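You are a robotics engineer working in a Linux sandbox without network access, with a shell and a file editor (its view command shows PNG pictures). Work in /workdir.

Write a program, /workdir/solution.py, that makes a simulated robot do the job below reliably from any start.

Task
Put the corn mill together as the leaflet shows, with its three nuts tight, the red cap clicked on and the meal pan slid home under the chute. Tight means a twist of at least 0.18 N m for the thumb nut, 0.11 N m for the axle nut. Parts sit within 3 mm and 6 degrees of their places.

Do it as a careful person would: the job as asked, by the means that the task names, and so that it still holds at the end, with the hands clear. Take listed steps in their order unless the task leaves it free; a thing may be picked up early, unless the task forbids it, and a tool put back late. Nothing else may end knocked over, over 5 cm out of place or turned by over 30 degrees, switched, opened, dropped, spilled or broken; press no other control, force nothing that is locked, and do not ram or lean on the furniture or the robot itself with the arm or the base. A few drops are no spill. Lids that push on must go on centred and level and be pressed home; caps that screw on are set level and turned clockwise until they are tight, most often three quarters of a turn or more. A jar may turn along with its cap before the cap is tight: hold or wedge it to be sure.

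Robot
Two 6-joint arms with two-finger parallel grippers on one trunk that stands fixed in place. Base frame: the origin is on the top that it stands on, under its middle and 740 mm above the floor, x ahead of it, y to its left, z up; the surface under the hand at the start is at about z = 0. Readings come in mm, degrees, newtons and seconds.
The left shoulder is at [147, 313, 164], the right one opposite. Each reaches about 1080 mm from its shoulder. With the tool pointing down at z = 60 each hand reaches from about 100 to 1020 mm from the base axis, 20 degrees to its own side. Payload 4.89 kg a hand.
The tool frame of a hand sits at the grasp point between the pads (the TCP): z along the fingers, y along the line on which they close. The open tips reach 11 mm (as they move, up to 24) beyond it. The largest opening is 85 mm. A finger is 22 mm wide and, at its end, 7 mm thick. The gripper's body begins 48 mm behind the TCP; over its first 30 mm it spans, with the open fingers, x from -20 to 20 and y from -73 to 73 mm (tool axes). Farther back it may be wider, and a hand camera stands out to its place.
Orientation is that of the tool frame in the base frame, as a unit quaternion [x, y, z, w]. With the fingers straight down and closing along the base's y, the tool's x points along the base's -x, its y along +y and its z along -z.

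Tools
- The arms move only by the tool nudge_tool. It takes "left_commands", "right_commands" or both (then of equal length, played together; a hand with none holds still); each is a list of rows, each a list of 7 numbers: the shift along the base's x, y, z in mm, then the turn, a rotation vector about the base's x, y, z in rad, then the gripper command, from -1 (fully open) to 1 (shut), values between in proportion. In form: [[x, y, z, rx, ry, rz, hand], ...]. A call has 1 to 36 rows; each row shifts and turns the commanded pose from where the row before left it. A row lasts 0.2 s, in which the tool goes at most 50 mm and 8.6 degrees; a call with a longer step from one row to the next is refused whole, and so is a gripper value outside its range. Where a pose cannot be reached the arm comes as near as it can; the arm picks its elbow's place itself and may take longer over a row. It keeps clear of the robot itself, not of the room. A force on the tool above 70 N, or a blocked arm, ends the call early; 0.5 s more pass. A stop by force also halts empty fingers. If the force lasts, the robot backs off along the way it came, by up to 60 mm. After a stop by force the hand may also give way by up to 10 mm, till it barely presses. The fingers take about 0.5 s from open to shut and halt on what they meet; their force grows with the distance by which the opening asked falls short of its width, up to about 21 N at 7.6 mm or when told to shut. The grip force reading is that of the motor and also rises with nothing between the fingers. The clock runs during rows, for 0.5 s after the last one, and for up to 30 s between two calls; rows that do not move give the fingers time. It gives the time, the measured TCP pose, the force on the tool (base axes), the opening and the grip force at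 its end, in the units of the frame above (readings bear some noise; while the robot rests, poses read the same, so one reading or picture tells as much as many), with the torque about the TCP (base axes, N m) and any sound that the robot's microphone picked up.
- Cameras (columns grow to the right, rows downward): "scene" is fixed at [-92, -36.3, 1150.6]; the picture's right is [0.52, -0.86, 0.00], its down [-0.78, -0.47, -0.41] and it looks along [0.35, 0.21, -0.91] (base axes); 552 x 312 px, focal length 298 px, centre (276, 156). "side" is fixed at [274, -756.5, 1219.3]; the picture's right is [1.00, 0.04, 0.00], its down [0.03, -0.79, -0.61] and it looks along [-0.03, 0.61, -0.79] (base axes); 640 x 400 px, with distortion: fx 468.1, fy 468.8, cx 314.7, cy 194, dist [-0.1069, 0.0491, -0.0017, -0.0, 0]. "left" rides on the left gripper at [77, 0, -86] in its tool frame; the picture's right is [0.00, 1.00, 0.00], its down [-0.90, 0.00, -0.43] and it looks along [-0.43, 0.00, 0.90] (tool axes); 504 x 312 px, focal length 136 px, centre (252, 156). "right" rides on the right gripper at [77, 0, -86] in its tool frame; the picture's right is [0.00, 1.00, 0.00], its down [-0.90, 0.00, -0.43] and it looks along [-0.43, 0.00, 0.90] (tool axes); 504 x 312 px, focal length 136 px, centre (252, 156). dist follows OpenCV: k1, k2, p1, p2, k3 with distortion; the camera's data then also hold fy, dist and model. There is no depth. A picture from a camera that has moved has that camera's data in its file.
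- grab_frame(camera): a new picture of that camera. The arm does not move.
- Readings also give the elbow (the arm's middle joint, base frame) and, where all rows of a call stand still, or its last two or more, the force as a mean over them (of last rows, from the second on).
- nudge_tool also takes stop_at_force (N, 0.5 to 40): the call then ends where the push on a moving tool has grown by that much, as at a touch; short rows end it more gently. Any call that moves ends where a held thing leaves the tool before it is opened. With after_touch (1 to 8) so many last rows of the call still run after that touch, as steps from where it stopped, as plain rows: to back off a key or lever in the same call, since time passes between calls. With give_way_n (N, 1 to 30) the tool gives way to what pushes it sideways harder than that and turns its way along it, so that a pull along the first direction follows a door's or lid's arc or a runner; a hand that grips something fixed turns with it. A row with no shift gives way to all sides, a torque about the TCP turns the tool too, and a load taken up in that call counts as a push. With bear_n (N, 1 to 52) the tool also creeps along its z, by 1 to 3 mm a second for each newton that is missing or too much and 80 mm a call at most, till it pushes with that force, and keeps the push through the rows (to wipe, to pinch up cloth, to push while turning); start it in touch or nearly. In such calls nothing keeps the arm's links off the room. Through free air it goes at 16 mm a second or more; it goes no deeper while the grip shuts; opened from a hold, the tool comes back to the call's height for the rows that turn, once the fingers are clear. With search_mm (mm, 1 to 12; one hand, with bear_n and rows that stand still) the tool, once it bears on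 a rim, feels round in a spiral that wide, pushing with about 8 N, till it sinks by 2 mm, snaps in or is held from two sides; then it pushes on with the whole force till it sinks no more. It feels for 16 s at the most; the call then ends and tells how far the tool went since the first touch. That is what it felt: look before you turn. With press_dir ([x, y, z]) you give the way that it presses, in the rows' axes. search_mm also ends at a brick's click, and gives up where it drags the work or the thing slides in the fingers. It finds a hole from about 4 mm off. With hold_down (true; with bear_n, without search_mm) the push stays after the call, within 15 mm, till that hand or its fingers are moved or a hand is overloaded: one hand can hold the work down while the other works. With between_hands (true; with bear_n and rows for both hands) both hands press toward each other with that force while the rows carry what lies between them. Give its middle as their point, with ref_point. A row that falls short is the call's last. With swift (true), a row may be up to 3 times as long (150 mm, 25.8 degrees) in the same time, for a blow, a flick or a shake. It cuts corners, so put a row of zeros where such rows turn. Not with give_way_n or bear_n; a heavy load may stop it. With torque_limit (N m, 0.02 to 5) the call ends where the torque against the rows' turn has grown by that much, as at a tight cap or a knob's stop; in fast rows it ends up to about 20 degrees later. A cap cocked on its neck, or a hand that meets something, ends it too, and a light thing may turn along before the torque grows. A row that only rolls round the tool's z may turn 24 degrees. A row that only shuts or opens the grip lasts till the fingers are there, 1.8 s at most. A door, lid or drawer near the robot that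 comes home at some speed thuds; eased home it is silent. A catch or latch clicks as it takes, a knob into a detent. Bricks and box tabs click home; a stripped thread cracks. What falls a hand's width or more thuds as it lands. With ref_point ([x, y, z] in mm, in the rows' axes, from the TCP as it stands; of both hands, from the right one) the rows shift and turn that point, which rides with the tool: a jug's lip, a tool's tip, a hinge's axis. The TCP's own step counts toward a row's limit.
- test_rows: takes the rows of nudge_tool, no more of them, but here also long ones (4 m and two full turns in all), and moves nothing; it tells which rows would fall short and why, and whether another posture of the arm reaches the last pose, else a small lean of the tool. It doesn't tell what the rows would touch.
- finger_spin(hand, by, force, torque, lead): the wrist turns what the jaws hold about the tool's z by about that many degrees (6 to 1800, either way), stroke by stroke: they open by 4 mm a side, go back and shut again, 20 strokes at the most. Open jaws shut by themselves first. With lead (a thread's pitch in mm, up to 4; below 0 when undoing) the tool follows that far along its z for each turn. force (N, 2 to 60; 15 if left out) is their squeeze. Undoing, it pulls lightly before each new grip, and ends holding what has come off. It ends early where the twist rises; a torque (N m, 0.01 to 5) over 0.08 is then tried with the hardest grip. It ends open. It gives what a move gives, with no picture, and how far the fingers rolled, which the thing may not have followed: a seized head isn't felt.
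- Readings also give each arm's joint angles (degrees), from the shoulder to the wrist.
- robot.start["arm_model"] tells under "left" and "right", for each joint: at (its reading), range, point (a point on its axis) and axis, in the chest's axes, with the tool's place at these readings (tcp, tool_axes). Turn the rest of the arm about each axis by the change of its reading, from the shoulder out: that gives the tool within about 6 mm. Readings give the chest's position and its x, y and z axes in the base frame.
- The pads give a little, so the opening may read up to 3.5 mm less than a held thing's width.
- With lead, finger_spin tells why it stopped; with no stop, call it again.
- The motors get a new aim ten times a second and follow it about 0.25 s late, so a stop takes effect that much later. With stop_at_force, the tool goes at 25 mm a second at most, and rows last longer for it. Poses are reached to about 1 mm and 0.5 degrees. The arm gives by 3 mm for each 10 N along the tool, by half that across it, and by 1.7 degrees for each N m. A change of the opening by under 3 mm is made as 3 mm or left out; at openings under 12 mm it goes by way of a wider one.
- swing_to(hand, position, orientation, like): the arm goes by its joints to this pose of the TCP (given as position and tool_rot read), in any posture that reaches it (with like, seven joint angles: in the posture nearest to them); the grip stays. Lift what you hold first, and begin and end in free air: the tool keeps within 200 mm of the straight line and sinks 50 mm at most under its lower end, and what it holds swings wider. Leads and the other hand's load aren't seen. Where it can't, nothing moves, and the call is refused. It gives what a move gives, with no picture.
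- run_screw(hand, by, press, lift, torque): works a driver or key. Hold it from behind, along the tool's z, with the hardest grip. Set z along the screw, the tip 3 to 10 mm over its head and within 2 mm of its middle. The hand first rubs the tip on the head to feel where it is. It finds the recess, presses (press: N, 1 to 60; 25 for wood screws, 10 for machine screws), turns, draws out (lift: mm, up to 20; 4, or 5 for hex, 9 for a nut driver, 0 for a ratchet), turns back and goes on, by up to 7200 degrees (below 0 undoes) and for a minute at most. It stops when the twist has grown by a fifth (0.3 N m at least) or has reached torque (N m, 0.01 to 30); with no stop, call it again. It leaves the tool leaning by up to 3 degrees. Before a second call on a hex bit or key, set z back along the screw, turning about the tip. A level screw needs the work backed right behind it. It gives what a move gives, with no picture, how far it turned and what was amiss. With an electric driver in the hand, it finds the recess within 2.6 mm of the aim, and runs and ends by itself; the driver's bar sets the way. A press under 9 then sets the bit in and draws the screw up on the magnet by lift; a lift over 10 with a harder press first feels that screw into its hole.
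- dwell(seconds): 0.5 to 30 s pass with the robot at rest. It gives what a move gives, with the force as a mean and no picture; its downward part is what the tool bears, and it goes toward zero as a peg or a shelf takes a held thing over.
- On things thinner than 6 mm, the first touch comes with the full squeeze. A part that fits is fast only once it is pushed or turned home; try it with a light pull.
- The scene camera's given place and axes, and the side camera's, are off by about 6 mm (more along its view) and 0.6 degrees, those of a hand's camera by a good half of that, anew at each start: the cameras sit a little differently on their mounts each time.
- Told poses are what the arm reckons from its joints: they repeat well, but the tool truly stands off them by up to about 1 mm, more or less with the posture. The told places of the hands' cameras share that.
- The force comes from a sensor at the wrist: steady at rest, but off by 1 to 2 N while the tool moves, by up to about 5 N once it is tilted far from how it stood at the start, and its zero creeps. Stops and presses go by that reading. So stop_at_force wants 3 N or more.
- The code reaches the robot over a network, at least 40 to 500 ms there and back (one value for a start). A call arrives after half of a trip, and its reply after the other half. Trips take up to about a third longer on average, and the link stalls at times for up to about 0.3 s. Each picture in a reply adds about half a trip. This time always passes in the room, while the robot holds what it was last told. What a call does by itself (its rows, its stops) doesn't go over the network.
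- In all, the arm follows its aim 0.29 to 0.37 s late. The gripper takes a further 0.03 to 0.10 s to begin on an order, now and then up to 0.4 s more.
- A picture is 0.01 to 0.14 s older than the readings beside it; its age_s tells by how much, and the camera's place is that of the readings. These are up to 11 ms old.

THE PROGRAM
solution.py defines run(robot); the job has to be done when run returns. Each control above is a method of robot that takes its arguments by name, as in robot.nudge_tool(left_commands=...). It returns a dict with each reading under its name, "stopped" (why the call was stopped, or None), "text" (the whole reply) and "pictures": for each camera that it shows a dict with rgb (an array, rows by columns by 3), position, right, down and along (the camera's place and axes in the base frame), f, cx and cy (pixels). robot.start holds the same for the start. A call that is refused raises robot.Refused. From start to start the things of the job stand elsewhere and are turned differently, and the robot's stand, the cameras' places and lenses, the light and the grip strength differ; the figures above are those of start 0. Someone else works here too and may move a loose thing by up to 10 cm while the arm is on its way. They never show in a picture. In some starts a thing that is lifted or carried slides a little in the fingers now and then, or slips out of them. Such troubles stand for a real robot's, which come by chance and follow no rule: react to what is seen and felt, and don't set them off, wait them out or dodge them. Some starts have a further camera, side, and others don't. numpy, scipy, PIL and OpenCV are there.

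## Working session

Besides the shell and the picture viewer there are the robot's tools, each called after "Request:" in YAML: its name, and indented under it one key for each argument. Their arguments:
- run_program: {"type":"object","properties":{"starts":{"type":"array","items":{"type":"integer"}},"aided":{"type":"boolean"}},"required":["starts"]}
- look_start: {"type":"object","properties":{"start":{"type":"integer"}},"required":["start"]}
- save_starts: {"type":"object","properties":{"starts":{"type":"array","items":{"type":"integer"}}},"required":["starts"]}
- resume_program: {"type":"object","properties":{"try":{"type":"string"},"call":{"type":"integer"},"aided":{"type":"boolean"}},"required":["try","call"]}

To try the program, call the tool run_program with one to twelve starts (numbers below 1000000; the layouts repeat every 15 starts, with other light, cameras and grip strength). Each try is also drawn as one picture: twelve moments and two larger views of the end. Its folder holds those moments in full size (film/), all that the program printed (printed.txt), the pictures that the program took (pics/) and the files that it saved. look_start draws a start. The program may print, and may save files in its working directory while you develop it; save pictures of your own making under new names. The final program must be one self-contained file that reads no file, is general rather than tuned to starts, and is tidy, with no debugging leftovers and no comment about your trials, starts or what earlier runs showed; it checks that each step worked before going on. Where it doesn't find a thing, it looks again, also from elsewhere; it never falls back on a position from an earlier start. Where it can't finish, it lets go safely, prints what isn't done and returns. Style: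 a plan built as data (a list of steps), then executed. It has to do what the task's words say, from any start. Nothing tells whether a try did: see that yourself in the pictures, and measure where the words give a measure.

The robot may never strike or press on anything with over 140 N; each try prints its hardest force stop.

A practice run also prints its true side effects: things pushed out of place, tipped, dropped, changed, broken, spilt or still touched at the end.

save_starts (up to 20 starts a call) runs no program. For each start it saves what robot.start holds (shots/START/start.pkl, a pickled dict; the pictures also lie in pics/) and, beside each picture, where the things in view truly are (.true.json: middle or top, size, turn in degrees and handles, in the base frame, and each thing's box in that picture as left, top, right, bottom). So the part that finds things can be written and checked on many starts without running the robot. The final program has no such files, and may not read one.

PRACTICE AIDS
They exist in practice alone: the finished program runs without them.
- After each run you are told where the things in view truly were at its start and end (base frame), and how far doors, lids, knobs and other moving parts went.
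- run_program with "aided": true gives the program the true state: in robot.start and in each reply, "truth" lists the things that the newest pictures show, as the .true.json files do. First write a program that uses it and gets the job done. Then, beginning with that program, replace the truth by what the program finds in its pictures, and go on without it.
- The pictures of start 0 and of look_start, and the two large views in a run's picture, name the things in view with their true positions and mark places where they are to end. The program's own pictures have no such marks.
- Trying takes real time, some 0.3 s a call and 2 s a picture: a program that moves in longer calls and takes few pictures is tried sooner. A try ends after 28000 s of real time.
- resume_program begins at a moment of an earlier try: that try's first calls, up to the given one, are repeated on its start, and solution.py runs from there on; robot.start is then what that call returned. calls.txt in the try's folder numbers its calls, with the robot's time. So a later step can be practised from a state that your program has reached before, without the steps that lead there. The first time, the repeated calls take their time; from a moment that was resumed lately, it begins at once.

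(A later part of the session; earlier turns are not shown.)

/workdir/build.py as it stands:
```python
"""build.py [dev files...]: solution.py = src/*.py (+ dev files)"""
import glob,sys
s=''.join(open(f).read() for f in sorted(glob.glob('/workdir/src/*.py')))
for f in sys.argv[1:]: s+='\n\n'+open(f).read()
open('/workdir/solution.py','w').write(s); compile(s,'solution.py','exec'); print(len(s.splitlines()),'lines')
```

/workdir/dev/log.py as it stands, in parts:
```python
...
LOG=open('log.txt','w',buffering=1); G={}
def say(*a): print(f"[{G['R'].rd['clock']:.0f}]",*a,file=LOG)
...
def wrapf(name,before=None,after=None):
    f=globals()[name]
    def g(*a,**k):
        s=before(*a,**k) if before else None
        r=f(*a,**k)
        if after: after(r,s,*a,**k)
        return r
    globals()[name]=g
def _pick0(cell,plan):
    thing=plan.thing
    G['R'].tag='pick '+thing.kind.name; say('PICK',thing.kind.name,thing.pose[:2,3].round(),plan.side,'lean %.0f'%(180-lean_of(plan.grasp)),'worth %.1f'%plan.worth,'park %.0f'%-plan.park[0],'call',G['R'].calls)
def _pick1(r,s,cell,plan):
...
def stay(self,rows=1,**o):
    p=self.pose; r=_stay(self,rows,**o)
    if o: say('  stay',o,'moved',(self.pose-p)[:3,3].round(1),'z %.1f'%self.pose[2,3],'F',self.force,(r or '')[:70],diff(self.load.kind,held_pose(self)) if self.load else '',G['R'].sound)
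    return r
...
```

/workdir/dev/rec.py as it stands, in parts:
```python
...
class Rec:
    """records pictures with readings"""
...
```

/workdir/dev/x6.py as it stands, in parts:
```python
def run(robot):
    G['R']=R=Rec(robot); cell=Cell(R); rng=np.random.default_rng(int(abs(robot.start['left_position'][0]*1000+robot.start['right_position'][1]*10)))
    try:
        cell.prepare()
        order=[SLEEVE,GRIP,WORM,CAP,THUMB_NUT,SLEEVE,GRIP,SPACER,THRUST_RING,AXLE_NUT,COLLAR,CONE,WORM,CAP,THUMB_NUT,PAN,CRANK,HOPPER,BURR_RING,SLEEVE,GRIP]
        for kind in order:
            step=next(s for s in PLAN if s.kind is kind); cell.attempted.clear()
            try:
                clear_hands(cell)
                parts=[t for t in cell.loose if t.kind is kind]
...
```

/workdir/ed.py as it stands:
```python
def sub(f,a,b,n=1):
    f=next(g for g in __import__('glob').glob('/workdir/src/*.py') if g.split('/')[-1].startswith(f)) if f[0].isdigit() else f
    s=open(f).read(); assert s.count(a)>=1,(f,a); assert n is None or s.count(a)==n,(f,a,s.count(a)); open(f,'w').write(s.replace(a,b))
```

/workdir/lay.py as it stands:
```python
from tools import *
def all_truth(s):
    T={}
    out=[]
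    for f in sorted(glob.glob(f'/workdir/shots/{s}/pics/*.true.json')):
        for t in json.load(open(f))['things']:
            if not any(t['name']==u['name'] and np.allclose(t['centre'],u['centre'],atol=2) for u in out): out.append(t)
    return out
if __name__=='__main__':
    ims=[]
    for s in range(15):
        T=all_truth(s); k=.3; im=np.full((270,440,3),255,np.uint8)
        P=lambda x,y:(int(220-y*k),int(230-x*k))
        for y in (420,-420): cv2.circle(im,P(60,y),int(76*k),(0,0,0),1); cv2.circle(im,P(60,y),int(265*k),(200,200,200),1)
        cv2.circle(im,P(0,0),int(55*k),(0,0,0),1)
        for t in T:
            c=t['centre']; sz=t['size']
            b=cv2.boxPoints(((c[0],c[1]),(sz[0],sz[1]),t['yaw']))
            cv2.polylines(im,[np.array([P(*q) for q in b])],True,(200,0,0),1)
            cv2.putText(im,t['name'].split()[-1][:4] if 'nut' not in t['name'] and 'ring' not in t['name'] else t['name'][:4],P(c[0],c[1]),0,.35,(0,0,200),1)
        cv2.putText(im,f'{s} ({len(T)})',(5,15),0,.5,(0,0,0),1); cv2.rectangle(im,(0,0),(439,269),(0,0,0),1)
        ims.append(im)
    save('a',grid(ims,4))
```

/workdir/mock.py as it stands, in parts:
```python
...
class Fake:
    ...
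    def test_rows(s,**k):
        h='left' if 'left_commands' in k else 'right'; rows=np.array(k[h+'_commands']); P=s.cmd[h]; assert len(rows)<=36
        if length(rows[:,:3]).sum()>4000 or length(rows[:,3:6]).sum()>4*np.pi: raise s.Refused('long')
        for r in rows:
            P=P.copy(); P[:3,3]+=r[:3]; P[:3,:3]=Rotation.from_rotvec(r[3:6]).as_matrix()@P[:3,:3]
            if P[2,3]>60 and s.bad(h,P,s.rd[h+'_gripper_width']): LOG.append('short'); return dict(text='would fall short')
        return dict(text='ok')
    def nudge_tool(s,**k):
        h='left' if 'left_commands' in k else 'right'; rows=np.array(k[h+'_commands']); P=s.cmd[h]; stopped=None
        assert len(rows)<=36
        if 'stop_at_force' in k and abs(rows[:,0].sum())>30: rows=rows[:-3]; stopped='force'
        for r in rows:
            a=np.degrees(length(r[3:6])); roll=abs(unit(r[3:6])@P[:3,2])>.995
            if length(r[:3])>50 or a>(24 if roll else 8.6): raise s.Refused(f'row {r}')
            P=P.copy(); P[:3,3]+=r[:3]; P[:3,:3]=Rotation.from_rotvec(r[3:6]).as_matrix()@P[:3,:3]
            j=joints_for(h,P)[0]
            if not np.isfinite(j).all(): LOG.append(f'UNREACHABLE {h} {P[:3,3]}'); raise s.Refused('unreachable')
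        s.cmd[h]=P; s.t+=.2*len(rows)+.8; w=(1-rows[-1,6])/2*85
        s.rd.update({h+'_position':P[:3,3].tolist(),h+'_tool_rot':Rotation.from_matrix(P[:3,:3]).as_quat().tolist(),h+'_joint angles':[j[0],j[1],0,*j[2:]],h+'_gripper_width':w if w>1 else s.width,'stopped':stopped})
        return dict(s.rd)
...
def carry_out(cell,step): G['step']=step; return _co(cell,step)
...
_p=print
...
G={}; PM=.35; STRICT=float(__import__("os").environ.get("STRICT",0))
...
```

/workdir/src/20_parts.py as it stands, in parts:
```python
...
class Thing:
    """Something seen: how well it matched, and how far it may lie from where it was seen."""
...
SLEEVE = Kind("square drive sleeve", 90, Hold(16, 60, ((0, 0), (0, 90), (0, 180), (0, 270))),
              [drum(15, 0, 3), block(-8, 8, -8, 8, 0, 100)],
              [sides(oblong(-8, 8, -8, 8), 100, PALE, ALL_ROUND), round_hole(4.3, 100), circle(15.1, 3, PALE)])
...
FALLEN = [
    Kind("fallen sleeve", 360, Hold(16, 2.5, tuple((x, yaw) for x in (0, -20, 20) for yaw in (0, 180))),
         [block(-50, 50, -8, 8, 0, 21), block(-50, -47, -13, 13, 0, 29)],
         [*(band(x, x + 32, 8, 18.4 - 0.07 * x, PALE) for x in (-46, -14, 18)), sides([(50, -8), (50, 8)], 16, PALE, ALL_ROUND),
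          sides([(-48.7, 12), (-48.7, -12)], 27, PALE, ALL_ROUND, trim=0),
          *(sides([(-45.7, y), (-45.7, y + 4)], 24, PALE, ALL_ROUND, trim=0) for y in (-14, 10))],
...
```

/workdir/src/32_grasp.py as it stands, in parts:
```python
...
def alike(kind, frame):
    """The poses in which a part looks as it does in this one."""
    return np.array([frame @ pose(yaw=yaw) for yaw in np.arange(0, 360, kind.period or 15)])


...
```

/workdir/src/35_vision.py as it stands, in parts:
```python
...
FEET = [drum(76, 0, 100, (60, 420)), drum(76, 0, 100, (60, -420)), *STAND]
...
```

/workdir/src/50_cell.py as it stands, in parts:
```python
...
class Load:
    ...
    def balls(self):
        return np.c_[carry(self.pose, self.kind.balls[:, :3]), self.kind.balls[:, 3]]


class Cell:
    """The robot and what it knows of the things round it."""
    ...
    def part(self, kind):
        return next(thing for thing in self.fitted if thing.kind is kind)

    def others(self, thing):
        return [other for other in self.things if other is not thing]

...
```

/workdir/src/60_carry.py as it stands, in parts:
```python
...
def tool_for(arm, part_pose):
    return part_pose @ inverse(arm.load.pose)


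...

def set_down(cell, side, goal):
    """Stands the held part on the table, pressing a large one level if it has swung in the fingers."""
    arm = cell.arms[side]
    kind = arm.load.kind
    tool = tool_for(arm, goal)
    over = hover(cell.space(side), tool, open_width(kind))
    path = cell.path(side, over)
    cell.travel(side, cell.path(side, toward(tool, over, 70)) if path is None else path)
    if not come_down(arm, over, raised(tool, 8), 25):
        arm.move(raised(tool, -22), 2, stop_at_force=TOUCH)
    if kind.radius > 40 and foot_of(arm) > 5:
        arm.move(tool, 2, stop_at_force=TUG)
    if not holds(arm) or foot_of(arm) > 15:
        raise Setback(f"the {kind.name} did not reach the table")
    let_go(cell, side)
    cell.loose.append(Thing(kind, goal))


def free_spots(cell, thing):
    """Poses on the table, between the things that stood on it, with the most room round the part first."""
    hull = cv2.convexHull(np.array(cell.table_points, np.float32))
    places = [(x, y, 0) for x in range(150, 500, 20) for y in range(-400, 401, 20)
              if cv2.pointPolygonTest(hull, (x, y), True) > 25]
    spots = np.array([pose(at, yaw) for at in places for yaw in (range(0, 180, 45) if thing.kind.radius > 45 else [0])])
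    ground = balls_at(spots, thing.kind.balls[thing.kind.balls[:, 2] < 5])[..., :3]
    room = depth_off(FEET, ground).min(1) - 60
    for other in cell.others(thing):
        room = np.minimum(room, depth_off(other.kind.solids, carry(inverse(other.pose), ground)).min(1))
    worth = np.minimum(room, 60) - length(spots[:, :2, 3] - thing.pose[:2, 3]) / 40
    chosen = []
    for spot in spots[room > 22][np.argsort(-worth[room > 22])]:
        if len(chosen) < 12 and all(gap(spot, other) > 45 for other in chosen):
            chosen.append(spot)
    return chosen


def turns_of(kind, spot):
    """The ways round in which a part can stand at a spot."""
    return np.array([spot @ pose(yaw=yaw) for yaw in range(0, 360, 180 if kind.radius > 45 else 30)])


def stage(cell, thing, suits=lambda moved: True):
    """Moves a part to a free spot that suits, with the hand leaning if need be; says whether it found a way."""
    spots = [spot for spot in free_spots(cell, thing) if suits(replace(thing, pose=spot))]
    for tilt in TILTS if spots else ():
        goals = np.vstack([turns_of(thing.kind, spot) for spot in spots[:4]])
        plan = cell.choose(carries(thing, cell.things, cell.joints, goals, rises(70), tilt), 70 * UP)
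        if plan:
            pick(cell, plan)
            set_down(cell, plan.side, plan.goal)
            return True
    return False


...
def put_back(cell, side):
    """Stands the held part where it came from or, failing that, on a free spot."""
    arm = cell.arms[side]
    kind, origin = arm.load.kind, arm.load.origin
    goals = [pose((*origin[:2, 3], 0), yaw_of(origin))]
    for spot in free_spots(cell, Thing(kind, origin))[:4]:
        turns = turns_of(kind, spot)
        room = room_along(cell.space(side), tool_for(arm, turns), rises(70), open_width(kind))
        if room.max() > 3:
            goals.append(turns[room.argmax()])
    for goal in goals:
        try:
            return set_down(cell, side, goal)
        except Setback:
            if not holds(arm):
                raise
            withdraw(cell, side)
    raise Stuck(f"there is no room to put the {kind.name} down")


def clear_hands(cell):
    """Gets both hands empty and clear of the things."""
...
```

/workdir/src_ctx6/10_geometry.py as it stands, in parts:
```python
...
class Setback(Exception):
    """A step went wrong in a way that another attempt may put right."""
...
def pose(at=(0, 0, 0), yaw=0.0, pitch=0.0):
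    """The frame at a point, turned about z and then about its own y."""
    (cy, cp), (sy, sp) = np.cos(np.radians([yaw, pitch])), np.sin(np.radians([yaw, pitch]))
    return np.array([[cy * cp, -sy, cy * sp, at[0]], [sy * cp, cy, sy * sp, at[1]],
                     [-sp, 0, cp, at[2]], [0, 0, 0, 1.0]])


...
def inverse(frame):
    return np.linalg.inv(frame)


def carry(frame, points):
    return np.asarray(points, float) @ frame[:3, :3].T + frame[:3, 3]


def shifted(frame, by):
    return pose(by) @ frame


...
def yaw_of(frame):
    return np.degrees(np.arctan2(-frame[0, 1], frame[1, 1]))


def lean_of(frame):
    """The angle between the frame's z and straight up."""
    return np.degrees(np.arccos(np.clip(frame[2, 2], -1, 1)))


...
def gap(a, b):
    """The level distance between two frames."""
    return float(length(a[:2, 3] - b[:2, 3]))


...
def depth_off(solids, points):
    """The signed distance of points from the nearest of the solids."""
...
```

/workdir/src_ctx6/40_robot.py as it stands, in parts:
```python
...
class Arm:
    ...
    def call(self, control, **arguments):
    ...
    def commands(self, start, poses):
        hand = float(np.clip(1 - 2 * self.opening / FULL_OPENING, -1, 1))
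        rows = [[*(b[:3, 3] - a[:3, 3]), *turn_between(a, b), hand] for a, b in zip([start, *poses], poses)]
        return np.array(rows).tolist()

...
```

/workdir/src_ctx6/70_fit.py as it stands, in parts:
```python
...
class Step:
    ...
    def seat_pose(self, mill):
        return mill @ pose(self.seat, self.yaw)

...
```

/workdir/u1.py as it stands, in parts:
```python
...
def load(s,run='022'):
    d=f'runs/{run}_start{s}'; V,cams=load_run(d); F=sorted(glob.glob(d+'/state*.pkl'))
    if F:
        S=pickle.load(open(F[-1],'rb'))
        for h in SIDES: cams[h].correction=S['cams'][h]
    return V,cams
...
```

```bash
cd /workdir; cat > dev/x7.py <<'E'
class Enough(Exception): pass
def dropping(cell,side,step):
    arm=cell.arms[side]; kind=step.kind; G['drops']=G.get('drops',0)+1
    if G['drops']>DROPS:
        put_back(cell,side); raise Enough
    seats,shifts=alike(kind,step.seat_pose(cell.mill.pose)),step.shifts(cell.mill.pose)
    paths=[p for p in (cell.path(side,shifted(tool_for(arm,s),shifts[-1])) for s in seats[::max(len(seats)//4,1)]) if p is not None]
    path=list(min(paths,key=len)); k=min(int(G['rng'].choice(ROWS)),len(path)//2)
    while k and gap(path[k],cell.mill.pose)<170: k-=1
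    rows=arm.commands(arm.aim,path[:k+4]); hand=1-2*(kind.hold.width+4)/85
    for r in rows[k:]: r[6]=hand
    arm.call('nudge_tool',**{side+'_commands':rows}); arm.aim=arm.pose; arm.stay()
    say('DROP',kind.name,'row',k,'at',(path[k]@arm.load.pose)[:3,3].round())
    raise Setback('dropped')
def _se1(r,s,cell,side,kind,places):
    T=[(t['centre'],t['yaw'],t['tilt']) for t in G['R'].truth if t['name']==kind.part.name]
    say('SEARCH',[(t.kind.name,t.pose[:2,3].round(),round(yaw_of(t.pose)),round(t.match,2)) for t in cell.loose if t.kind.part is kind.part],'true',T)
_search=Cell.search
def search(self,*a):
    G['R'].tag='search '+a[1].part.name; _search(self,*a); _se1(0,0,self,*a)
Cell.search=search
def _sd1(r,s,cell,side,goal): say('  set down',cell.loose[-1].kind.name,goal[:2,3].round(),'lean %.0f'%(180-lean_of(cell.arms[side].pose)))
wrapf('set_down',None,_sd1)
def run(robot):
    G['R']=R=Rec(robot); cell=Cell(R); G['rng']=np.random.default_rng(int(abs(robot.start['left_position'][0]*1000+robot.start['right_position'][1]*10)))
    try:
        cell.prepare()
        for kind in ORDER:
            step=replace(next(s for s in PLAN if s.kind is kind),skill=dropping); G['drops']=0
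            try: carry_out(cell,step)
            except Enough: say('OK',kind.name)
            except Stuck as e: say('STUCK',e); clear_hands(cell)
    except Exception: say('CRASH',traceback.format_exc())
    say('END')
E
echo "DROPS=4; ROWS=[1,2,3,4]; ORDER=[SLEEVE]" > dev/x7a.py; python build.py dev/rec.py dev/log.py dev/x7.py dev/x7a.py
cat > w9.py <<'E'
# mock test of standing up: sleeve lying at random places
import sys; sys.argv=['x']; src=open('/workdir/mock.py').read().split("if __name__")[0]; exec(src)
_prep=Cell.prepare
def prepare(self):
    _prep(self); t=next(t for t in self.loose if t.kind is SLEEVE); K=FALLEN[0]
    for _ in range(200):
        a=R2.uniform(0,360); P=pose(t.pose[:3,3],a)@pose((R2.uniform(40,120),0,0),R2.uniform(-60,60)); g=carry(P,K.balls[:,:3])
        if depth_off(FEET,g).min()>8 and all(depth_off(o.kind.solids,carry(inverse(o.pose),g)).min()>6 for o in self.others(t)): break
    t.kind,t.pose=K,P; LOG.append(f'at {P[:2,3].round()}')
Cell.prepare=prepare
_su=stand_up
def stand_up(cell,thing):
    r=_su(cell,thing); LOG.append(f'stand_up {r} lean {180-lean_of(cell.attempted[-1].grasp):.0f}' if r else 'stand_up no'); return r
PLAN=[PLAN[2]]
import os
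for LAY in eval(os.environ['L']):
  for seed in range(int(os.environ.get('N',2))):
    RNG=None; R2=np.random.default_rng(seed*100+LAY); LOG=[]; G.clear(); t0=time.process_time()
    R=Fake(pickle.load(open(f'/workdir/shots/{LAY}/start.pkl','rb'))); run(R)
    _p(LAY,seed,'sim %.0f cpu %.0f'%(R.t,time.process_time()-t0),LOG,flush=True)
E
export OMP_NUM_THREADS=1 OPENBLAS_NUM_THREADS=1; (L="range(0,15,2)" timeout 500 python w9.py > m0.txt 2>&1 & L="range(1,15,2)" timeout 500 python w9.py > m1.txt 2>&1; wait); cat m0.txt m1.txt | sort -n | cut -c1-300
```

```text
1964 lines
0 0 sim 94 cpu 2 ['at [365. -18.]', 'stand_up True lean 45']
0 1 sim 119 cpu 9 ['at [450. -47.]', 'stand_up no', 'stage fallen sleeve True', 'stand_up True lean 45']
1 0 sim 114 cpu 9 ['at [494. -90.]', 'stand_up no', 'stage fallen sleeve True', 'stand_up True lean 45']
1 1 sim 113 cpu 9 ['at [407. -60.]', 'stand_up no', 'stage fallen sleeve True', 'stand_up True lean 45']
2 0 sim 91 cpu 2 ['at [579. 313.]', 'stand_up True lean 45']
2 1 sim 90 cpu 2 ['at [631. 322.]', 'stand_up True lean 45']
3 0 sim 90 cpu 2 ['at [589. 189.]', 'stand_up True lean 45']
3 1 sim 90 cpu 2 ['at [516. 213.]', 'stand_up True lean 45']
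4 0 sim 116 cpu 11 ['at [457. 336.]', 'stand_up no', 'stage fallen sleeve False', 'stage mill crank True', 'stand_up True lean 45']
4 1 sim 119 cpu 8 ['at [431. 283.]', 'stand_up no', 'stage fallen sleeve True', 'stand_up True lean 45']
5 0 sim 103 cpu 2 ['at [96. 92.]', 'stand_up True lean 45']
5 1 sim 102 cpu 3 ['at [ 87. 131.]', 'stand_up True lean 45']
6 0 sim 99 cpu 2 ['at [371. 207.]', 'stand_up True lean 45']
6 1 sim 187 cpu 28 ['at [480. 218.]', 'stand_up no', 'stage fallen sleeve True', 'stand_up no', 'stage fallen sleeve True', 'stand_up no', 'stage fallen sleeve True', 'stand_up no', 'stage fallen sleeve True', 'stand_up no', 'stage fallen sleeve True', 'stand_up no', 'stage fallen sleeve True', 'Not
7 0 sim 90 cpu 2 ['at [ 139. -251.]', 'stand_up True lean 45']
7 1 sim 188 cpu 36 ['at [ 194. -343.]', 'stand_up no', 'stage fallen sleeve True', 'stand_up no', 'stage fallen sleeve True', 'stand_up no', 'stage fallen sleeve True', 'stand_up no', 'stage fallen sleeve True', 'stand_up no', 'stage fallen sleeve True', 'stand_up no', 'stage fallen sleeve True', 'N
8 0 sim 102 cpu 3 ['at [ 295. -163.]', 'stand_up True lean 45']
8 1 sim 129 cpu 9 ['at [ 325. -128.]', 'stand_up no', 'stage fallen sleeve True', 'stand_up True lean 45']
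9 0 sim 125 cpu 11 ['at [ 404. -147.]', 'stand_up no', 'stage fallen sleeve True', 'stand_up True lean 58']
9 1 sim 98 cpu 3 ['at [ 374. -206.]', 'stand_up True lean 45']
10 0 sim 92 cpu 2 ['at [390. 360.]', 'stand_up True lean 45']
10 1 sim 119 cpu 3 ['at [409. 341.]', 'square drive sleeve: the fingers met something over the fallen sleeve', 'square drive sleeve: the fingers met something over the fallen sleeve', 'square drive sleeve: the fingers met something over the fallen sleeve', 'stand_up True lean 32']
11 0 sim 35 cpu 7 ['at [499. 164.]', 'stand_up no', 'stage fallen sleeve False', 'Not done: square drive sleeve (the square drive sleeve cannot be reached)']
11 1 sim 115 cpu 7 ['at [474. 150.]', 'stand_up no', 'stage fallen sleeve True', 'stand_up True lean 45']
12 0 sim 90 cpu 2 ['at [122. -46.]', 'stand_up True lean 45']
12 1 sim 106 cpu 2 ['at [ 151. -216.]', 'stand_up True lean 32']
13 0 sim 103 cpu 6 ['at [147. 158.]', 'stand_up True lean 45']
13 1 sim 108 cpu 2 ['at [197. 134.]', 'stand_up True lean 32']
14 0 sim 89 cpu 2 ['at [355.  66.]', 'stand_up True lean 45']
14 1 sim 97 cpu 3 ['at [395.  91.]', 'stand_up True lean 32']
```

```bash
cd /workdir; python - <<'E'
from ed import sub
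sub('60','''    spots = np.array([pose(at, yaw) for at in places for yaw in (range(0, 180, 45) if thing.kind.radius > 45 else [0])])
''','''    yaws = range(0, thing.kind.period, 45) if thing.kind.radius > 45 else [0]
    spots = np.array([pose(at, yaw) for at in places for yaw in yaws])
''')
sub('60','''        if len(chosen) < 12 and all(gap(spot, other) > 45 for other in chosen):
            chosen.append(spot)
    return chosen
''','''        if len(chosen) < 24 and all(gap(spot, other) > 45 or spot[:, 0] @ other[:, 0] < 0.1 for other in chosen):
            chosen.append(spot)
    return chosen
''')
sub('60','range(0, 360, 180 if kind.radius > 45 else 30)','range(0, 360, kind.period if kind.radius > 45 else 30)')
sub('60','''    spots = [spot for spot in free_spots(cell, thing) if suits(replace(thing, pose=spot))]
''','''    spots = list(itertools.islice((spot for spot in free_spots(cell, thing) if suits(replace(thing, pose=spot))), 5))
''')
sub('60','for spot in spots[:4]])','for spot in spots])')
sub('60','free_spots(cell, Thing(kind, origin))[:4]','free_spots(cell, Thing(kind, origin))[:6]')
sub('mock.py',"abs(rows[:,0].sum())>30:","abs(rows[:,0].sum())>30 and abs(rows[:,2].sum())<3:")
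E
export OMP_NUM_THREADS=1 OPENBLAS_NUM_THREADS=1; (N=4 L="range(0,15,2)" timeout 570 python w9.py > m0.txt 2>&1 & N=4 L="range(1,15,2)" timeout 570 python w9.py > m1.txt 2>&1; wait); cat m0.txt m1.txt | sort -n | grep -v "\]', 'stand_up True lean ..'\]" | cut -c1-300; python build.py dev/rec.py dev/log.py dev/x7.py dev/x7a.py
```

```text
0 1 sim 119 cpu 6 ['at [450. -47.]', 'stand_up no', 'stage fallen sleeve True', 'stand_up True lean 45']
0 2 sim 123 cpu 6 ['at [443. 106.]', 'stand_up no', 'stage fallen sleeve True', 'stand_up True lean 45']
0 3 sim 119 cpu 5 ['at [364. -45.]', 'stand_up no', 'stage fallen sleeve True', 'stand_up True lean 45']
1 0 sim 114 cpu 7 ['at [494. -90.]', 'stand_up no', 'stage fallen sleeve True', 'stand_up True lean 45']
1 1 sim 114 cpu 7 ['at [407. -60.]', 'stand_up no', 'stage fallen sleeve True', 'stand_up True lean 45']
4 0 sim 116 cpu 8 ['at [457. 336.]', 'stand_up no', 'stage fallen sleeve False', 'stage mill crank True', 'stand_up True lean 45']
4 1 sim 138 cpu 7 ['at [431. 283.]', 'stand_up no', 'stage fallen sleeve True', 'stand_up True lean 45']
5 2 sim 36 cpu 6 ['at [60. 60.]', 'stand_up no', 'stage fallen sleeve False', 'Not done: square drive sleeve (the square drive sleeve cannot be reached)']
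6 1 sim 113 cpu 6 ['at [480. 218.]', 'stand_up no', 'stage fallen sleeve True', 'stand_up True lean 45']
6 2 sim 125 cpu 10 ['at [388. 323.]', 'stand_up no', 'stage fallen sleeve False', 'stage burr ring True', 'stand_up True lean 45']
7 1 sim 152 cpu 9 ['at [ 194. -343.]', 'stand_up no', 'stage fallen sleeve True', 'stand_up True lean 45']
7 2 sim 142 cpu 7 ['at [ 109. -312.]', 'stand_up no', 'stage fallen sleeve True', 'stand_up True lean 45']
8 1 sim 129 cpu 7 ['at [ 325. -128.]', 'stand_up no', 'stage fallen sleeve True', 'stand_up True lean 45']
9 0 sim 117 cpu 6 ['at [ 404. -147.]', 'stand_up no', 'stage fallen sleeve True', 'stand_up True lean 45']
9 2 sim 117 cpu 6 ['at [458. -92.]', 'stand_up no', 'stage fallen sleeve True', 'stand_up True lean 45']
9 3 sim 116 cpu 6 ['at [ 482. -132.]', 'stand_up no', 'stage fallen sleeve True', 'stand_up True lean 45']
10 3 sim 128 cpu 7 ['at [220. 361.]', 'stand_up no', 'stage fallen sleeve True', 'stand_up True lean 45']
11 0 sim 35 cpu 6 ['at [499. 164.]', 'stand_up no', 'stage fallen sleeve False', 'Not done: square drive sleeve (the square drive sleeve cannot be reached)']
11 1 sim 115 cpu 7 ['at [474. 150.]', 'stand_up no', 'stage fallen sleeve True', 'stand_up True lean 45']
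11 3 sim 35 cpu 6 ['at [494. 175.]', 'stand_up no', 'stage fallen sleeve False', 'Not done: square drive sleeve (the square drive sleeve cannot be reached)']
13 3 sim 117 cpu 6 ['at [98. 55.]', 'stand_up no', 'stage fallen sleeve True', 'stand_up True lean 45']
14 2 sim 125 cpu 7 ['at [432.  62.]', 'stand_up no', 'stage fallen sleeve True', 'stand_up True lean 45']
1965 lines
```

Request:
run_program:
  starts: [90,91,93,95,97,98,102,104]
  aided: true

```text
start 90: the program ran to its end; ended at 296 s after 154 calls; force stops 0; side effects: none; picture: runs/029_start90/film.png
truly, at the start (base frame, mm): thrust ring middle [404.0, 208.0, 4.0], turned 159.0 degrees; square drive sleeve middle [405.0, 29.0, 50.0], turned -20.0 degrees; cone burr middle [42.0, 580.0, 12.0], turned -32.0 degrees; feed worm middle [92.0, 226.0, 19.0], turned -26.0 degrees; burr ring middle [253.0, 459.0, 6.0], turned -106.0 degrees; corn hopper middle [494.0, -139.0, 28.0], turned -166.0 degrees; stud spacer middle [99.0, 91.0, 4.0], turned -108.0 degrees; stud spacer middle [183.0, 0.0, 4.0], turned 69.0 degrees; spacing collar middle [191.0, 292.0, 8.0], turned -46.0 degrees; mill crank middle [442.0, 479.0, 29.0], turned 18.0 degrees; crank grip middle [78.0, -215.0, 20.0], turned -32.0 degrees; meal pan middle [280.0, -275.0, 16.0], turned 132.0 degrees; thumb nut middle [264.0, 299.0, 8.0], turned -78.0 degrees; thumb nut middle [169.0, -255.0, 8.0], turned -39.0 degrees; grip cap middle [270.0, 2.0, 7.0], turned 57.0 degrees; axle nut middle [367.0, 115.0, 10.0], turned 155.0 degrees
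truly, at the end (base frame, mm): thrust ring middle [404.0, 208.0, 4.0], turned 159.0 degrees; square drive sleeve middle [408.0, 34.0, 50.0], turned -14.0 degrees; feed worm middle [92.0, 226.0, 19.0], turned -26.0 degrees; burr ring middle [253.0, 459.0, 6.0], turned -106.0 degrees; corn hopper middle [494.0, -139.0, 28.0], turned -166.0 degrees; stud spacer middle [99.0, 91.0, 4.0], turned -108.0 degrees; stud spacer middle [183.0, 0.0, 4.0], turned 69.0 degrees; spacing collar middle [191.0, 292.0, 8.0], turned -46.0 degrees; mill crank middle [442.0, 479.0, 29.0], turned 18.0 degrees; crank grip middle [78.0, -215.0, 20.0], turned -32.0 degrees; meal pan middle [280.0, -275.0, 16.0], turned 132.0 degrees; thumb nut middle [264.0, 299.0, 8.0], turned -78.0 degrees; thumb nut middle [169.0, -255.0, 8.0], turned -39.0 degrees; grip cap middle [270.0, 2.0, 7.0], turned 57.0 degrees; axle nut middle [367.0, 115.0, 10.0], turned 155.0 degrees; leaflet middle [570.0, 202.0, 133.0], turned -87.0 degrees

start 91: the program ran to its end; ended at 299 s after 156 calls; force stops 0; side effects: none; picture: runs/029_start91/film.png
truly, at the start (base frame, mm): thrust ring middle [348.0, -9.0, 4.0], turned 115.0 degrees; square drive sleeve middle [460.0, -26.0, 50.0], turned 17.0 degrees; cone burr middle [593.0, 155.0, 12.0], turned 94.0 degrees; feed worm middle [159.0, 337.0, 19.0], turned -38.0 degrees; burr ring middle [303.0, 145.0, 6.0], turned 103.0 degrees; corn hopper middle [331.0, -397.0, 28.0], turned -95.0 degrees; stud spacer middle [444.0, -382.0, 4.0], turned 139.0 degrees; stud spacer middle [434.0, -286.0, 4.0], turned 150.0 degrees; spacing collar middle [94.0, -14.0, 8.0], turned -170.0 degrees; mill crank middle [522.0, 163.0, 29.0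], turned -88.0 degrees; crank grip middle [381.0, -249.0, 20.0], turned 77.0 degrees; meal pan middle [183.0, -311.0, 16.0], turned -82.0 degrees; thumb nut middle [130.0, -224.0, 8.0], turned 133.0 degrees; thumb nut middle [108.0, -109.0, 8.0], turned 125.0 degrees; grip cap middle [251.0, -224.0, 7.0], turned -15.0 degrees; axle nut middle [442.0, -168.0, 10.0], turned 111.0 degrees
truly, at the end (base frame, mm): thrust ring middle [348.0, -9.0, 4.0], turned 115.0 degrees; square drive sleeve middle [455.0, -32.0, 50.0], turned 22.0 degrees; cone burr middle [593.0, 155.0, 12.0], turned 94.0 degrees; feed worm middle [159.0, 337.0, 19.0], turned -38.0 degrees; burr ring middle [303.0, 145.0, 6.0], turned 103.0 degrees; corn hopper middle [331.0, -397.0, 28.0], turned -95.0 degrees; stud spacer middle [444.0, -382.0, 4.0], turned 139.0 degrees; stud spacer middle [434.0, -286.0, 4.0], turned 150.0 degrees; spacing collar middle [94.0, -14.0, 8.0], turned -170.0 degrees; mill crank middle [522.0, 163.0, 29.0], turned -88.0 degrees; crank grip middle [381.0, -249.0, 20.0], turned 77.0 degrees; meal pan middle [183.0, -311.0, 16.0], turned -82.0 degrees; thumb nut middle [130.0, -224.0, 8.0], turned 133.0 degrees; thumb nut middle [108.0, -109.0, 8.0], turned 125.0 degrees; grip cap middle [251.0, -224.0, 7.0], turned -15.0 degrees; axle nut middle [442.0, -168.0, 10.0], turned 111.0 degrees

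start 93: the program ran to its end; ended at 445 s after 225 calls; force stops 0; side effects: none; picture: runs/029_start93/film.png
truly, at the start (base frame, mm): thrust ring middle [239.0, 228.0, 4.0], turned -117.0 degrees; square drive sleeve middle [538.0, 159.0, 50.0], turned 65.0 degrees; cone burr middle [127.0, -49.0, 12.0], turned 47.0 degrees; feed worm middle [498.0, 87.0, 19.0], turned 140.0 degrees; burr ring middle [320.0, 94.0, 6.0], turned 22.0 degrees; corn hopper middle [461.0, -480.0, 28.0], turned -15.0 degrees; stud spacer middle [500.0, -158.0, 4.0], turned -71.0 degrees; stud spacer middle [349.0, -238.0, 4.0], turned -167.0 degrees; spacing collar middle [145.0, 214.0, 8.0], turned -160.0 degrees; mill crank middle [397.0, 339.0, 29.0], turned -168.0 degrees; crank grip middle [142.0, -276.0, 20.0], turned 40.0 degrees; meal pan middle [227.0, -521.0, 16.0], turned -111.0 degrees; thumb nut middle [455.0, -264.0, 8.0], turned 172.0 degrees; thumb nut middle [443.0, -120.0, 8.0], turned 85.0 degrees; grip cap middle [322.0, -434.0, 7.0], turned 25.0 degrees; axle nut middle [281.0, -293.0, 10.0], turned 108.0 degrees
truly, at the end (base frame, mm): thrust ring middle [239.0, 228.0, 4.0], turned -117.0 degrees; square drive sleeve middle [429.0, 49.0, 50.0], turned 6.0 degrees; cone burr middle [127.0, -49.0, 12.0], turned 47.0 degrees; feed worm middle [498.0, 87.0, 19.0], turned 140.0 degrees; burr ring middle [320.0, 94.0, 6.0], turned 22.0 degrees; corn hopper middle [461.0, -480.0, 28.0], turned -15.0 degrees; stud spacer middle [500.0, -158.0, 4.0], turned -71.0 degrees; stud spacer middle [349.0, -238.0, 4.0], turned -167.0 degrees; spacing collar middle [145.0, 214.0, 8.0], turned -160.0 degrees; mill crank middle [397.0,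 339.0, 29.0], turned -168.0 degrees; crank grip middle [142.0, -276.0, 20.0], turned 40.0 degrees; meal pan middle [227.0, -521.0, 16.0], turned -111.0 degrees; thumb nut middle [455.0, -264.0, 8.0], turned 172.0 degrees; thumb nut middle [443.0, -120.0, 8.0], turned 85.0 degrees; grip cap middle [322.0, -434.0, 7.0], turned 25.0 degrees; axle nut middle [281.0, -293.0, 10.0], turned 108.0 degrees

start 95: the program ran to its end; ended at 289 s after 141 calls; force stops 0; side effects: none; picture: runs/029_start95/film.png
truly, at the start (base frame, mm): thrust ring middle [443.0, 100.0, 4.0], turned 95.0 degrees; square drive sleeve middle [106.0, 49.0, 50.0], turned -101.0 degrees; cone burr middle [378.0, 135.0, 12.0], turned 24.0 degrees; feed worm middle [531.0, 235.0, 19.0], turned -11.0 degrees; burr ring middle [362.0, 240.0, 6.0], turned -1.0 degrees; corn hopper middle [428.0, -421.0, 28.0], turned -110.0 degrees; stud spacer middle [222.0, -159.0, 4.0], turned -109.0 degrees; stud spacer middle [506.0, -97.0, 4.0], turned 112.0 degrees; spacing collar middle [163.0, 328.0, 8.0], turned -37.0 degrees; mill crank middle [298.0, 409.0, 29.0], turned 156.0 degrees; crank grip middle [284.0, -167.0, 20.0], turned -38.0 degrees; meal pan middle [262.0, -403.0, 16.0], turned -34.0 degrees; thumb nut middle [148.0, 116.0, 8.0], turned 117.0 degrees; thumb nut middle [82.0, -157.0, 8.0], turned -60.0 degrees; grip cap middle [330.0, -213.0, 7.0], turned 161.0 degrees; axle nut middle [121.0, -8.0, 10.0], turned -30.0 degrees
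truly, at the end (base frame, mm): thrust ring middle [443.0, 100.0, 4.0], turned 95.0 degrees; square drive sleeve middle [22.0, 55.0, 11.0], turned 59.0 degrees; cone burr middle [378.0, 135.0, 12.0], turned 24.0 degrees; feed worm middle [531.0, 235.0, 19.0], turned -11.0 degrees; burr ring middle [362.0, 240.0, 6.0], turned -1.0 degrees; corn hopper middle [428.0, -421.0, 28.0], turned -110.0 degrees; stud spacer middle [222.0, -159.0, 4.0], turned -109.0 degrees; stud spacer middle [506.0, -97.0, 4.0], turned 112.0 degrees; spacing collar middle [163.0, 328.0, 8.0], turned -37.0 degrees; mill crank middle [298.0, 409.0, 29.0], turned 156.0 degrees; crank grip middle [284.0, -167.0, 20.0], turned -38.0 degrees; meal pan middle [262.0, -403.0, 16.0], turned -34.0 degrees; thumb nut middle [148.0, 116.0, 8.0], turned 117.0 degrees; thumb nut middle [82.0, -157.0, 8.0], turned -60.0 degrees; grip cap middle [330.0, -213.0, 7.0], turned 161.0 degrees; axle nut middle [121.0, -8.0, 10.0], turned -30.0 degrees

start 97: the program ran to its end; ended at 328 s after 151 calls; force stops 0; side effects: none; picture: runs/029_start97/film.png
truly, at the start (base frame, mm): thrust ring middle [313.0, 11.0, 4.0], turned 72.0 degrees; square drive sleeve middle [202.0, -264.0, 50.0], turned -13.0 degrees; cone burr middle [101.0, 235.0, 12.0], turned 109.0 degrees; feed worm middle [225.0, 204.0, 19.0], turned 47.0 degrees; burr ring middle [334.0, 192.0, 6.0], turned -89.0 degrees; corn hopper middle [407.0, -373.0, 28.0], turned 157.0 degrees; stud spacer middle [308.0, -243.0, 4.0], turned 39.0 degrees; stud spacer middle [487.0, -108.0, 4.0], turned 122.0 degrees; spacing collar middle [202.0, 78.0, 8.0], turned -164.0 degrees; mill crank middle [482.0, 229.0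, 29.0], turned -106.0 degrees; crank grip middle [442.0, -24.0, 20.0], turned 178.0 degrees; meal pan middle [322.0, -514.0, 16.0], turned -8.0 degrees; thumb nut middle [176.0, -328.0, 8.0], turned -41.0 degrees; thumb nut middle [170.0, -400.0, 8.0], turned -102.0 degrees; grip cap middle [400.0, -124.0, 7.0], turned -21.0 degrees; axle nut middle [133.0, -9.0, 10.0], turned -101.0 degrees
truly, at the end (base frame, mm): thrust ring middle [313.0, 11.0, 4.0], turned 72.0 degrees; square drive sleeve middle [200.0, -264.0, 50.0], turned -10.0 degrees; cone burr middle [101.0, 235.0, 12.0], turned 109.0 degrees; feed worm middle [225.0, 204.0, 19.0], turned 47.0 degrees; burr ring middle [334.0, 192.0, 6.0], turned -89.0 degrees; corn hopper middle [407.0, -373.0, 28.0], turned 157.0 degrees; stud spacer middle [308.0, -243.0, 4.0], turned 39.0 degrees; stud spacer middle [487.0, -108.0, 4.0], turned 122.0 degrees; spacing collar middle [202.0, 78.0, 8.0], turned -164.0 degrees; mill crank middle [482.0, 229.0, 29.0], turned -106.0 degrees; crank grip middle [442.0, -24.0, 20.0], turned 178.0 degrees; meal pan middle [322.0, -514.0, 16.0], turned -8.0 degrees; thumb nut middle [176.0, -328.0, 8.0], turned -41.0 degrees; thumb nut middle [170.0, -400.0, 8.0], turned -102.0 degrees; grip cap middle [400.0, -124.0, 7.0], turned -21.0 degrees; axle nut middle [133.0, -9.0, 10.0], turned -101.0 degrees

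start 98: the program ran to its end; ended at 336 s after 171 calls; force stops 0; side effects: none; picture: runs/029_start98/film.png
truly, at the start (base frame, mm): thrust ring middle [328.0, 237.0, 4.0], turned -96.0 degrees; square drive sleeve middle [269.0, -57.0, 50.0], turned -103.0 degrees; cone burr middle [438.0, 208.0, 12.0], turned -118.0 degrees; feed worm middle [332.0, 597.0, 19.0], turned 103.0 degrees; burr ring middle [266.0, 407.0, 6.0], turned -27.0 degrees; corn hopper middle [368.0, -359.0, 28.0], turned -179.0 degrees; stud spacer middle [422.0, -108.0, 4.0], turned 127.0 degrees; stud spacer middle [140.0, 1.0, 4.0], turned -125.0 degrees; spacing collar middle [212.0, 230.0, 8.0], turned -172.0 degrees; mill crank middle [556.0, 405.0, 29.0], turned -134.0 degrees; crank grip middle [344.0, -48.0, 20.0], turned 74.0 degrees; meal pan middle [150.0, -264.0, 16.0], turned 49.0 degrees; thumb nut middle [146.0, 80.0, 8.0], turned -118.0 degrees; thumb nut middle [350.0, -152.0, 8.0], turned 137.0 degrees; grip cap middle [25.0, -107.0, 7.0], turned 135.0 degrees; axle nut middle [467.0, -18.0, 10.0], turned -79.0 degrees
truly, at the end (base frame, mm): thrust ring middle [328.0, 237.0, 4.0], turned -96.0 degrees; square drive sleeve middle [258.0, -91.0, 50.0], turned -85.0 degrees; cone burr middle [438.0, 208.0, 12.0], turned -118.0 degrees; feed worm middle [332.0, 597.0, 19.0], turned 103.0 degrees; burr ring middle [266.0, 407.0, 6.0], turned -27.0 degrees; corn hopper middle [368.0, -359.0, 28.0], turned -179.0 degrees; stud spacer middle [422.0, -108.0, 4.0], turned 127.0 degrees; stud spacer middle [134.0, 25.0, 4.0], turned -134.0 degrees; spacing collar middle [212.0, 230.0, 8.0], turned -172.0 degrees; mill crank middle [556.0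, 405.0, 29.0], turned -134.0 degrees; crank grip middle [344.0, -48.0, 20.0], turned 74.0 degrees; meal pan middle [150.0, -264.0, 16.0], turned 49.0 degrees; thumb nut middle [146.0, 80.0, 8.0], turned -118.0 degrees; thumb nut middle [350.0, -152.0, 8.0], turned 137.0 degrees; grip cap middle [25.0, -107.0, 7.0], turned 135.0 degrees; axle nut middle [467.0, -18.0, 10.0], turned -79.0 degrees

start 102: the program ran to its end; ended at 479 s after 213 calls; force stops 0; side effects: none; picture: runs/029_start102/film.png
truly, at the start (base frame, mm): thrust ring middle [349.0, 78.0, 4.0], turned -129.0 degrees; square drive sleeve middle [123.0, -162.0, 50.0], turned -2.0 degrees; cone burr middle [274.0, 73.0, 12.0], turned 80.0 degrees; feed worm middle [417.0, 201.0, 19.0], turned 54.0 degrees; burr ring middle [81.0, 221.0, 6.0], turned -78.0 degrees; corn hopper middle [390.0, -454.0, 28.0], turned -141.0 degrees; stud spacer middle [468.0, -134.0, 4.0], turned 135.0 degrees; stud spacer middle [382.0, -297.0, 4.0], turned -62.0 degrees; spacing collar middle [420.0, -19.0, 8.0], turned -120.0 degrees; mill crank middle [378.0, 307.0, 29.0], turned 3.0 degrees; crank grip middle [143.0, -586.0, 20.0], turned 18.0 degrees; meal pan middle [186.0, -441.0, 16.0], turned 72.0 degrees; thumb nut middle [448.0, -210.0, 8.0], turned -5.0 degrees; thumb nut middle [172.0, 0.0, 8.0], turned -9.0 degrees; grip cap middle [227.0, -346.0, 7.0], turned 115.0 degrees; axle nut middle [418.0, 71.0, 10.0], turned -153.0 degrees
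truly, at the end (base frame, mm): thrust ring middle [349.0, 78.0, 4.0], turned -129.0 degrees; square drive sleeve middle [250.0, 240.0, 50.0], turned 30.0 degrees; cone burr middle [274.0, 73.0, 12.0], turned 80.0 degrees; feed worm middle [417.0, 201.0, 19.0], turned 54.0 degrees; burr ring middle [81.0, 221.0, 6.0], turned -78.0 degrees; corn hopper middle [390.0, -454.0, 28.0], turned -141.0 degrees; stud spacer middle [468.0, -134.0, 4.0], turned 135.0 degrees; stud spacer middle [382.0, -297.0, 4.0], turned -62.0 degrees; spacing collar middle [420.0, -19.0, 8.0], turned -120.0 degrees; mill crank middle [378.0, 307.0, 29.0], turned 3.0 degrees; crank grip middle [143.0, -586.0, 20.0], turned 18.0 degrees; meal pan middle [186.0, -441.0, 16.0], turned 72.0 degrees; thumb nut middle [448.0, -210.0, 8.0], turned -5.0 degrees; thumb nut middle [172.0, 0.0, 8.0], turned -9.0 degrees; grip cap middle [227.0, -346.0, 7.0], turned 115.0 degrees; axle nut middle [418.0, 71.0, 10.0], turned -153.0 degrees

start 104: the program ran to its end; ended at 490 s after 252 calls; force stops 0; side effects: none; picture: runs/029_start104/film.png
truly, at the start (base frame, mm): thrust ring middle [144.0, -22.0, 4.0], turned 157.0 degrees; square drive sleeve middle [445.0, 110.0, 50.0], turned 84.0 degrees; cone burr middle [444.0, 17.0, 12.0], turned 25.0 degrees; feed worm middle [449.0, 203.0, 19.0], turned -36.0 degrees; burr ring middle [253.0, 133.0, 6.0], turned 3.0 degrees; corn hopper middle [482.0, -406.0, 28.0], turned 17.0 degrees; stud spacer middle [134.0, -104.0, 4.0], turned 95.0 degrees; stud spacer middle [242.0, -206.0, 4.0], turned 164.0 degrees; spacing collar middle [106.0, 172.0, 8.0], turned 72.0 degrees; mill crank middle [491.0, 301.0, 29.0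], turned 172.0 degrees; crank grip middle [277.0, -338.0, 20.0], turned -119.0 degrees; meal pan middle [302.0, -534.0, 16.0], turned -153.0 degrees; thumb nut middle [392.0, -230.0, 8.0], turned 7.0 degrees; thumb nut middle [428.0, -134.0, 8.0], turned 136.0 degrees; grip cap middle [192.0, -336.0, 7.0], turned -129.0 degrees; axle nut middle [155.0, -149.0, 10.0], turned -176.0 degrees
truly, at the end (base frame, mm): thrust ring middle [144.0, -22.0, 4.0], turned 157.0 degrees; square drive sleeve middle [362.0, -273.0, 50.0], turned 113.0 degrees; cone burr middle [393.0, 60.0, 12.0], turned 31.0 degrees; feed worm middle [449.0, 203.0, 19.0], turned -36.0 degrees; burr ring middle [253.0, 133.0, 6.0], turned 3.0 degrees; corn hopper middle [407.0, -402.0, 28.0], turned 0.0 degrees; stud spacer middle [134.0, -104.0, 4.0], turned 95.0 degrees; stud spacer middle [242.0, -206.0, 4.0], turned 164.0 degrees; spacing collar middle [106.0, 172.0, 8.0], turned 72.0 degrees; mill crank middle [491.0, 301.0, 29.0], turned 172.0 degrees; crank grip middle [277.0, -338.0, 20.0], turned -119.0 degrees; meal pan middle [302.0, -534.0, 16.0], turned -153.0 degrees; thumb nut middle [392.0, -230.0, 8.0], turned 7.0 degrees; thumb nut middle [428.0, -134.0, 8.0], turned 136.0 degrees; grip cap middle [192.0, -336.0, 7.0], turned -129.0 degrees; axle nut middle [155.0, -149.0, 10.0], turned -176.0 degrees
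```

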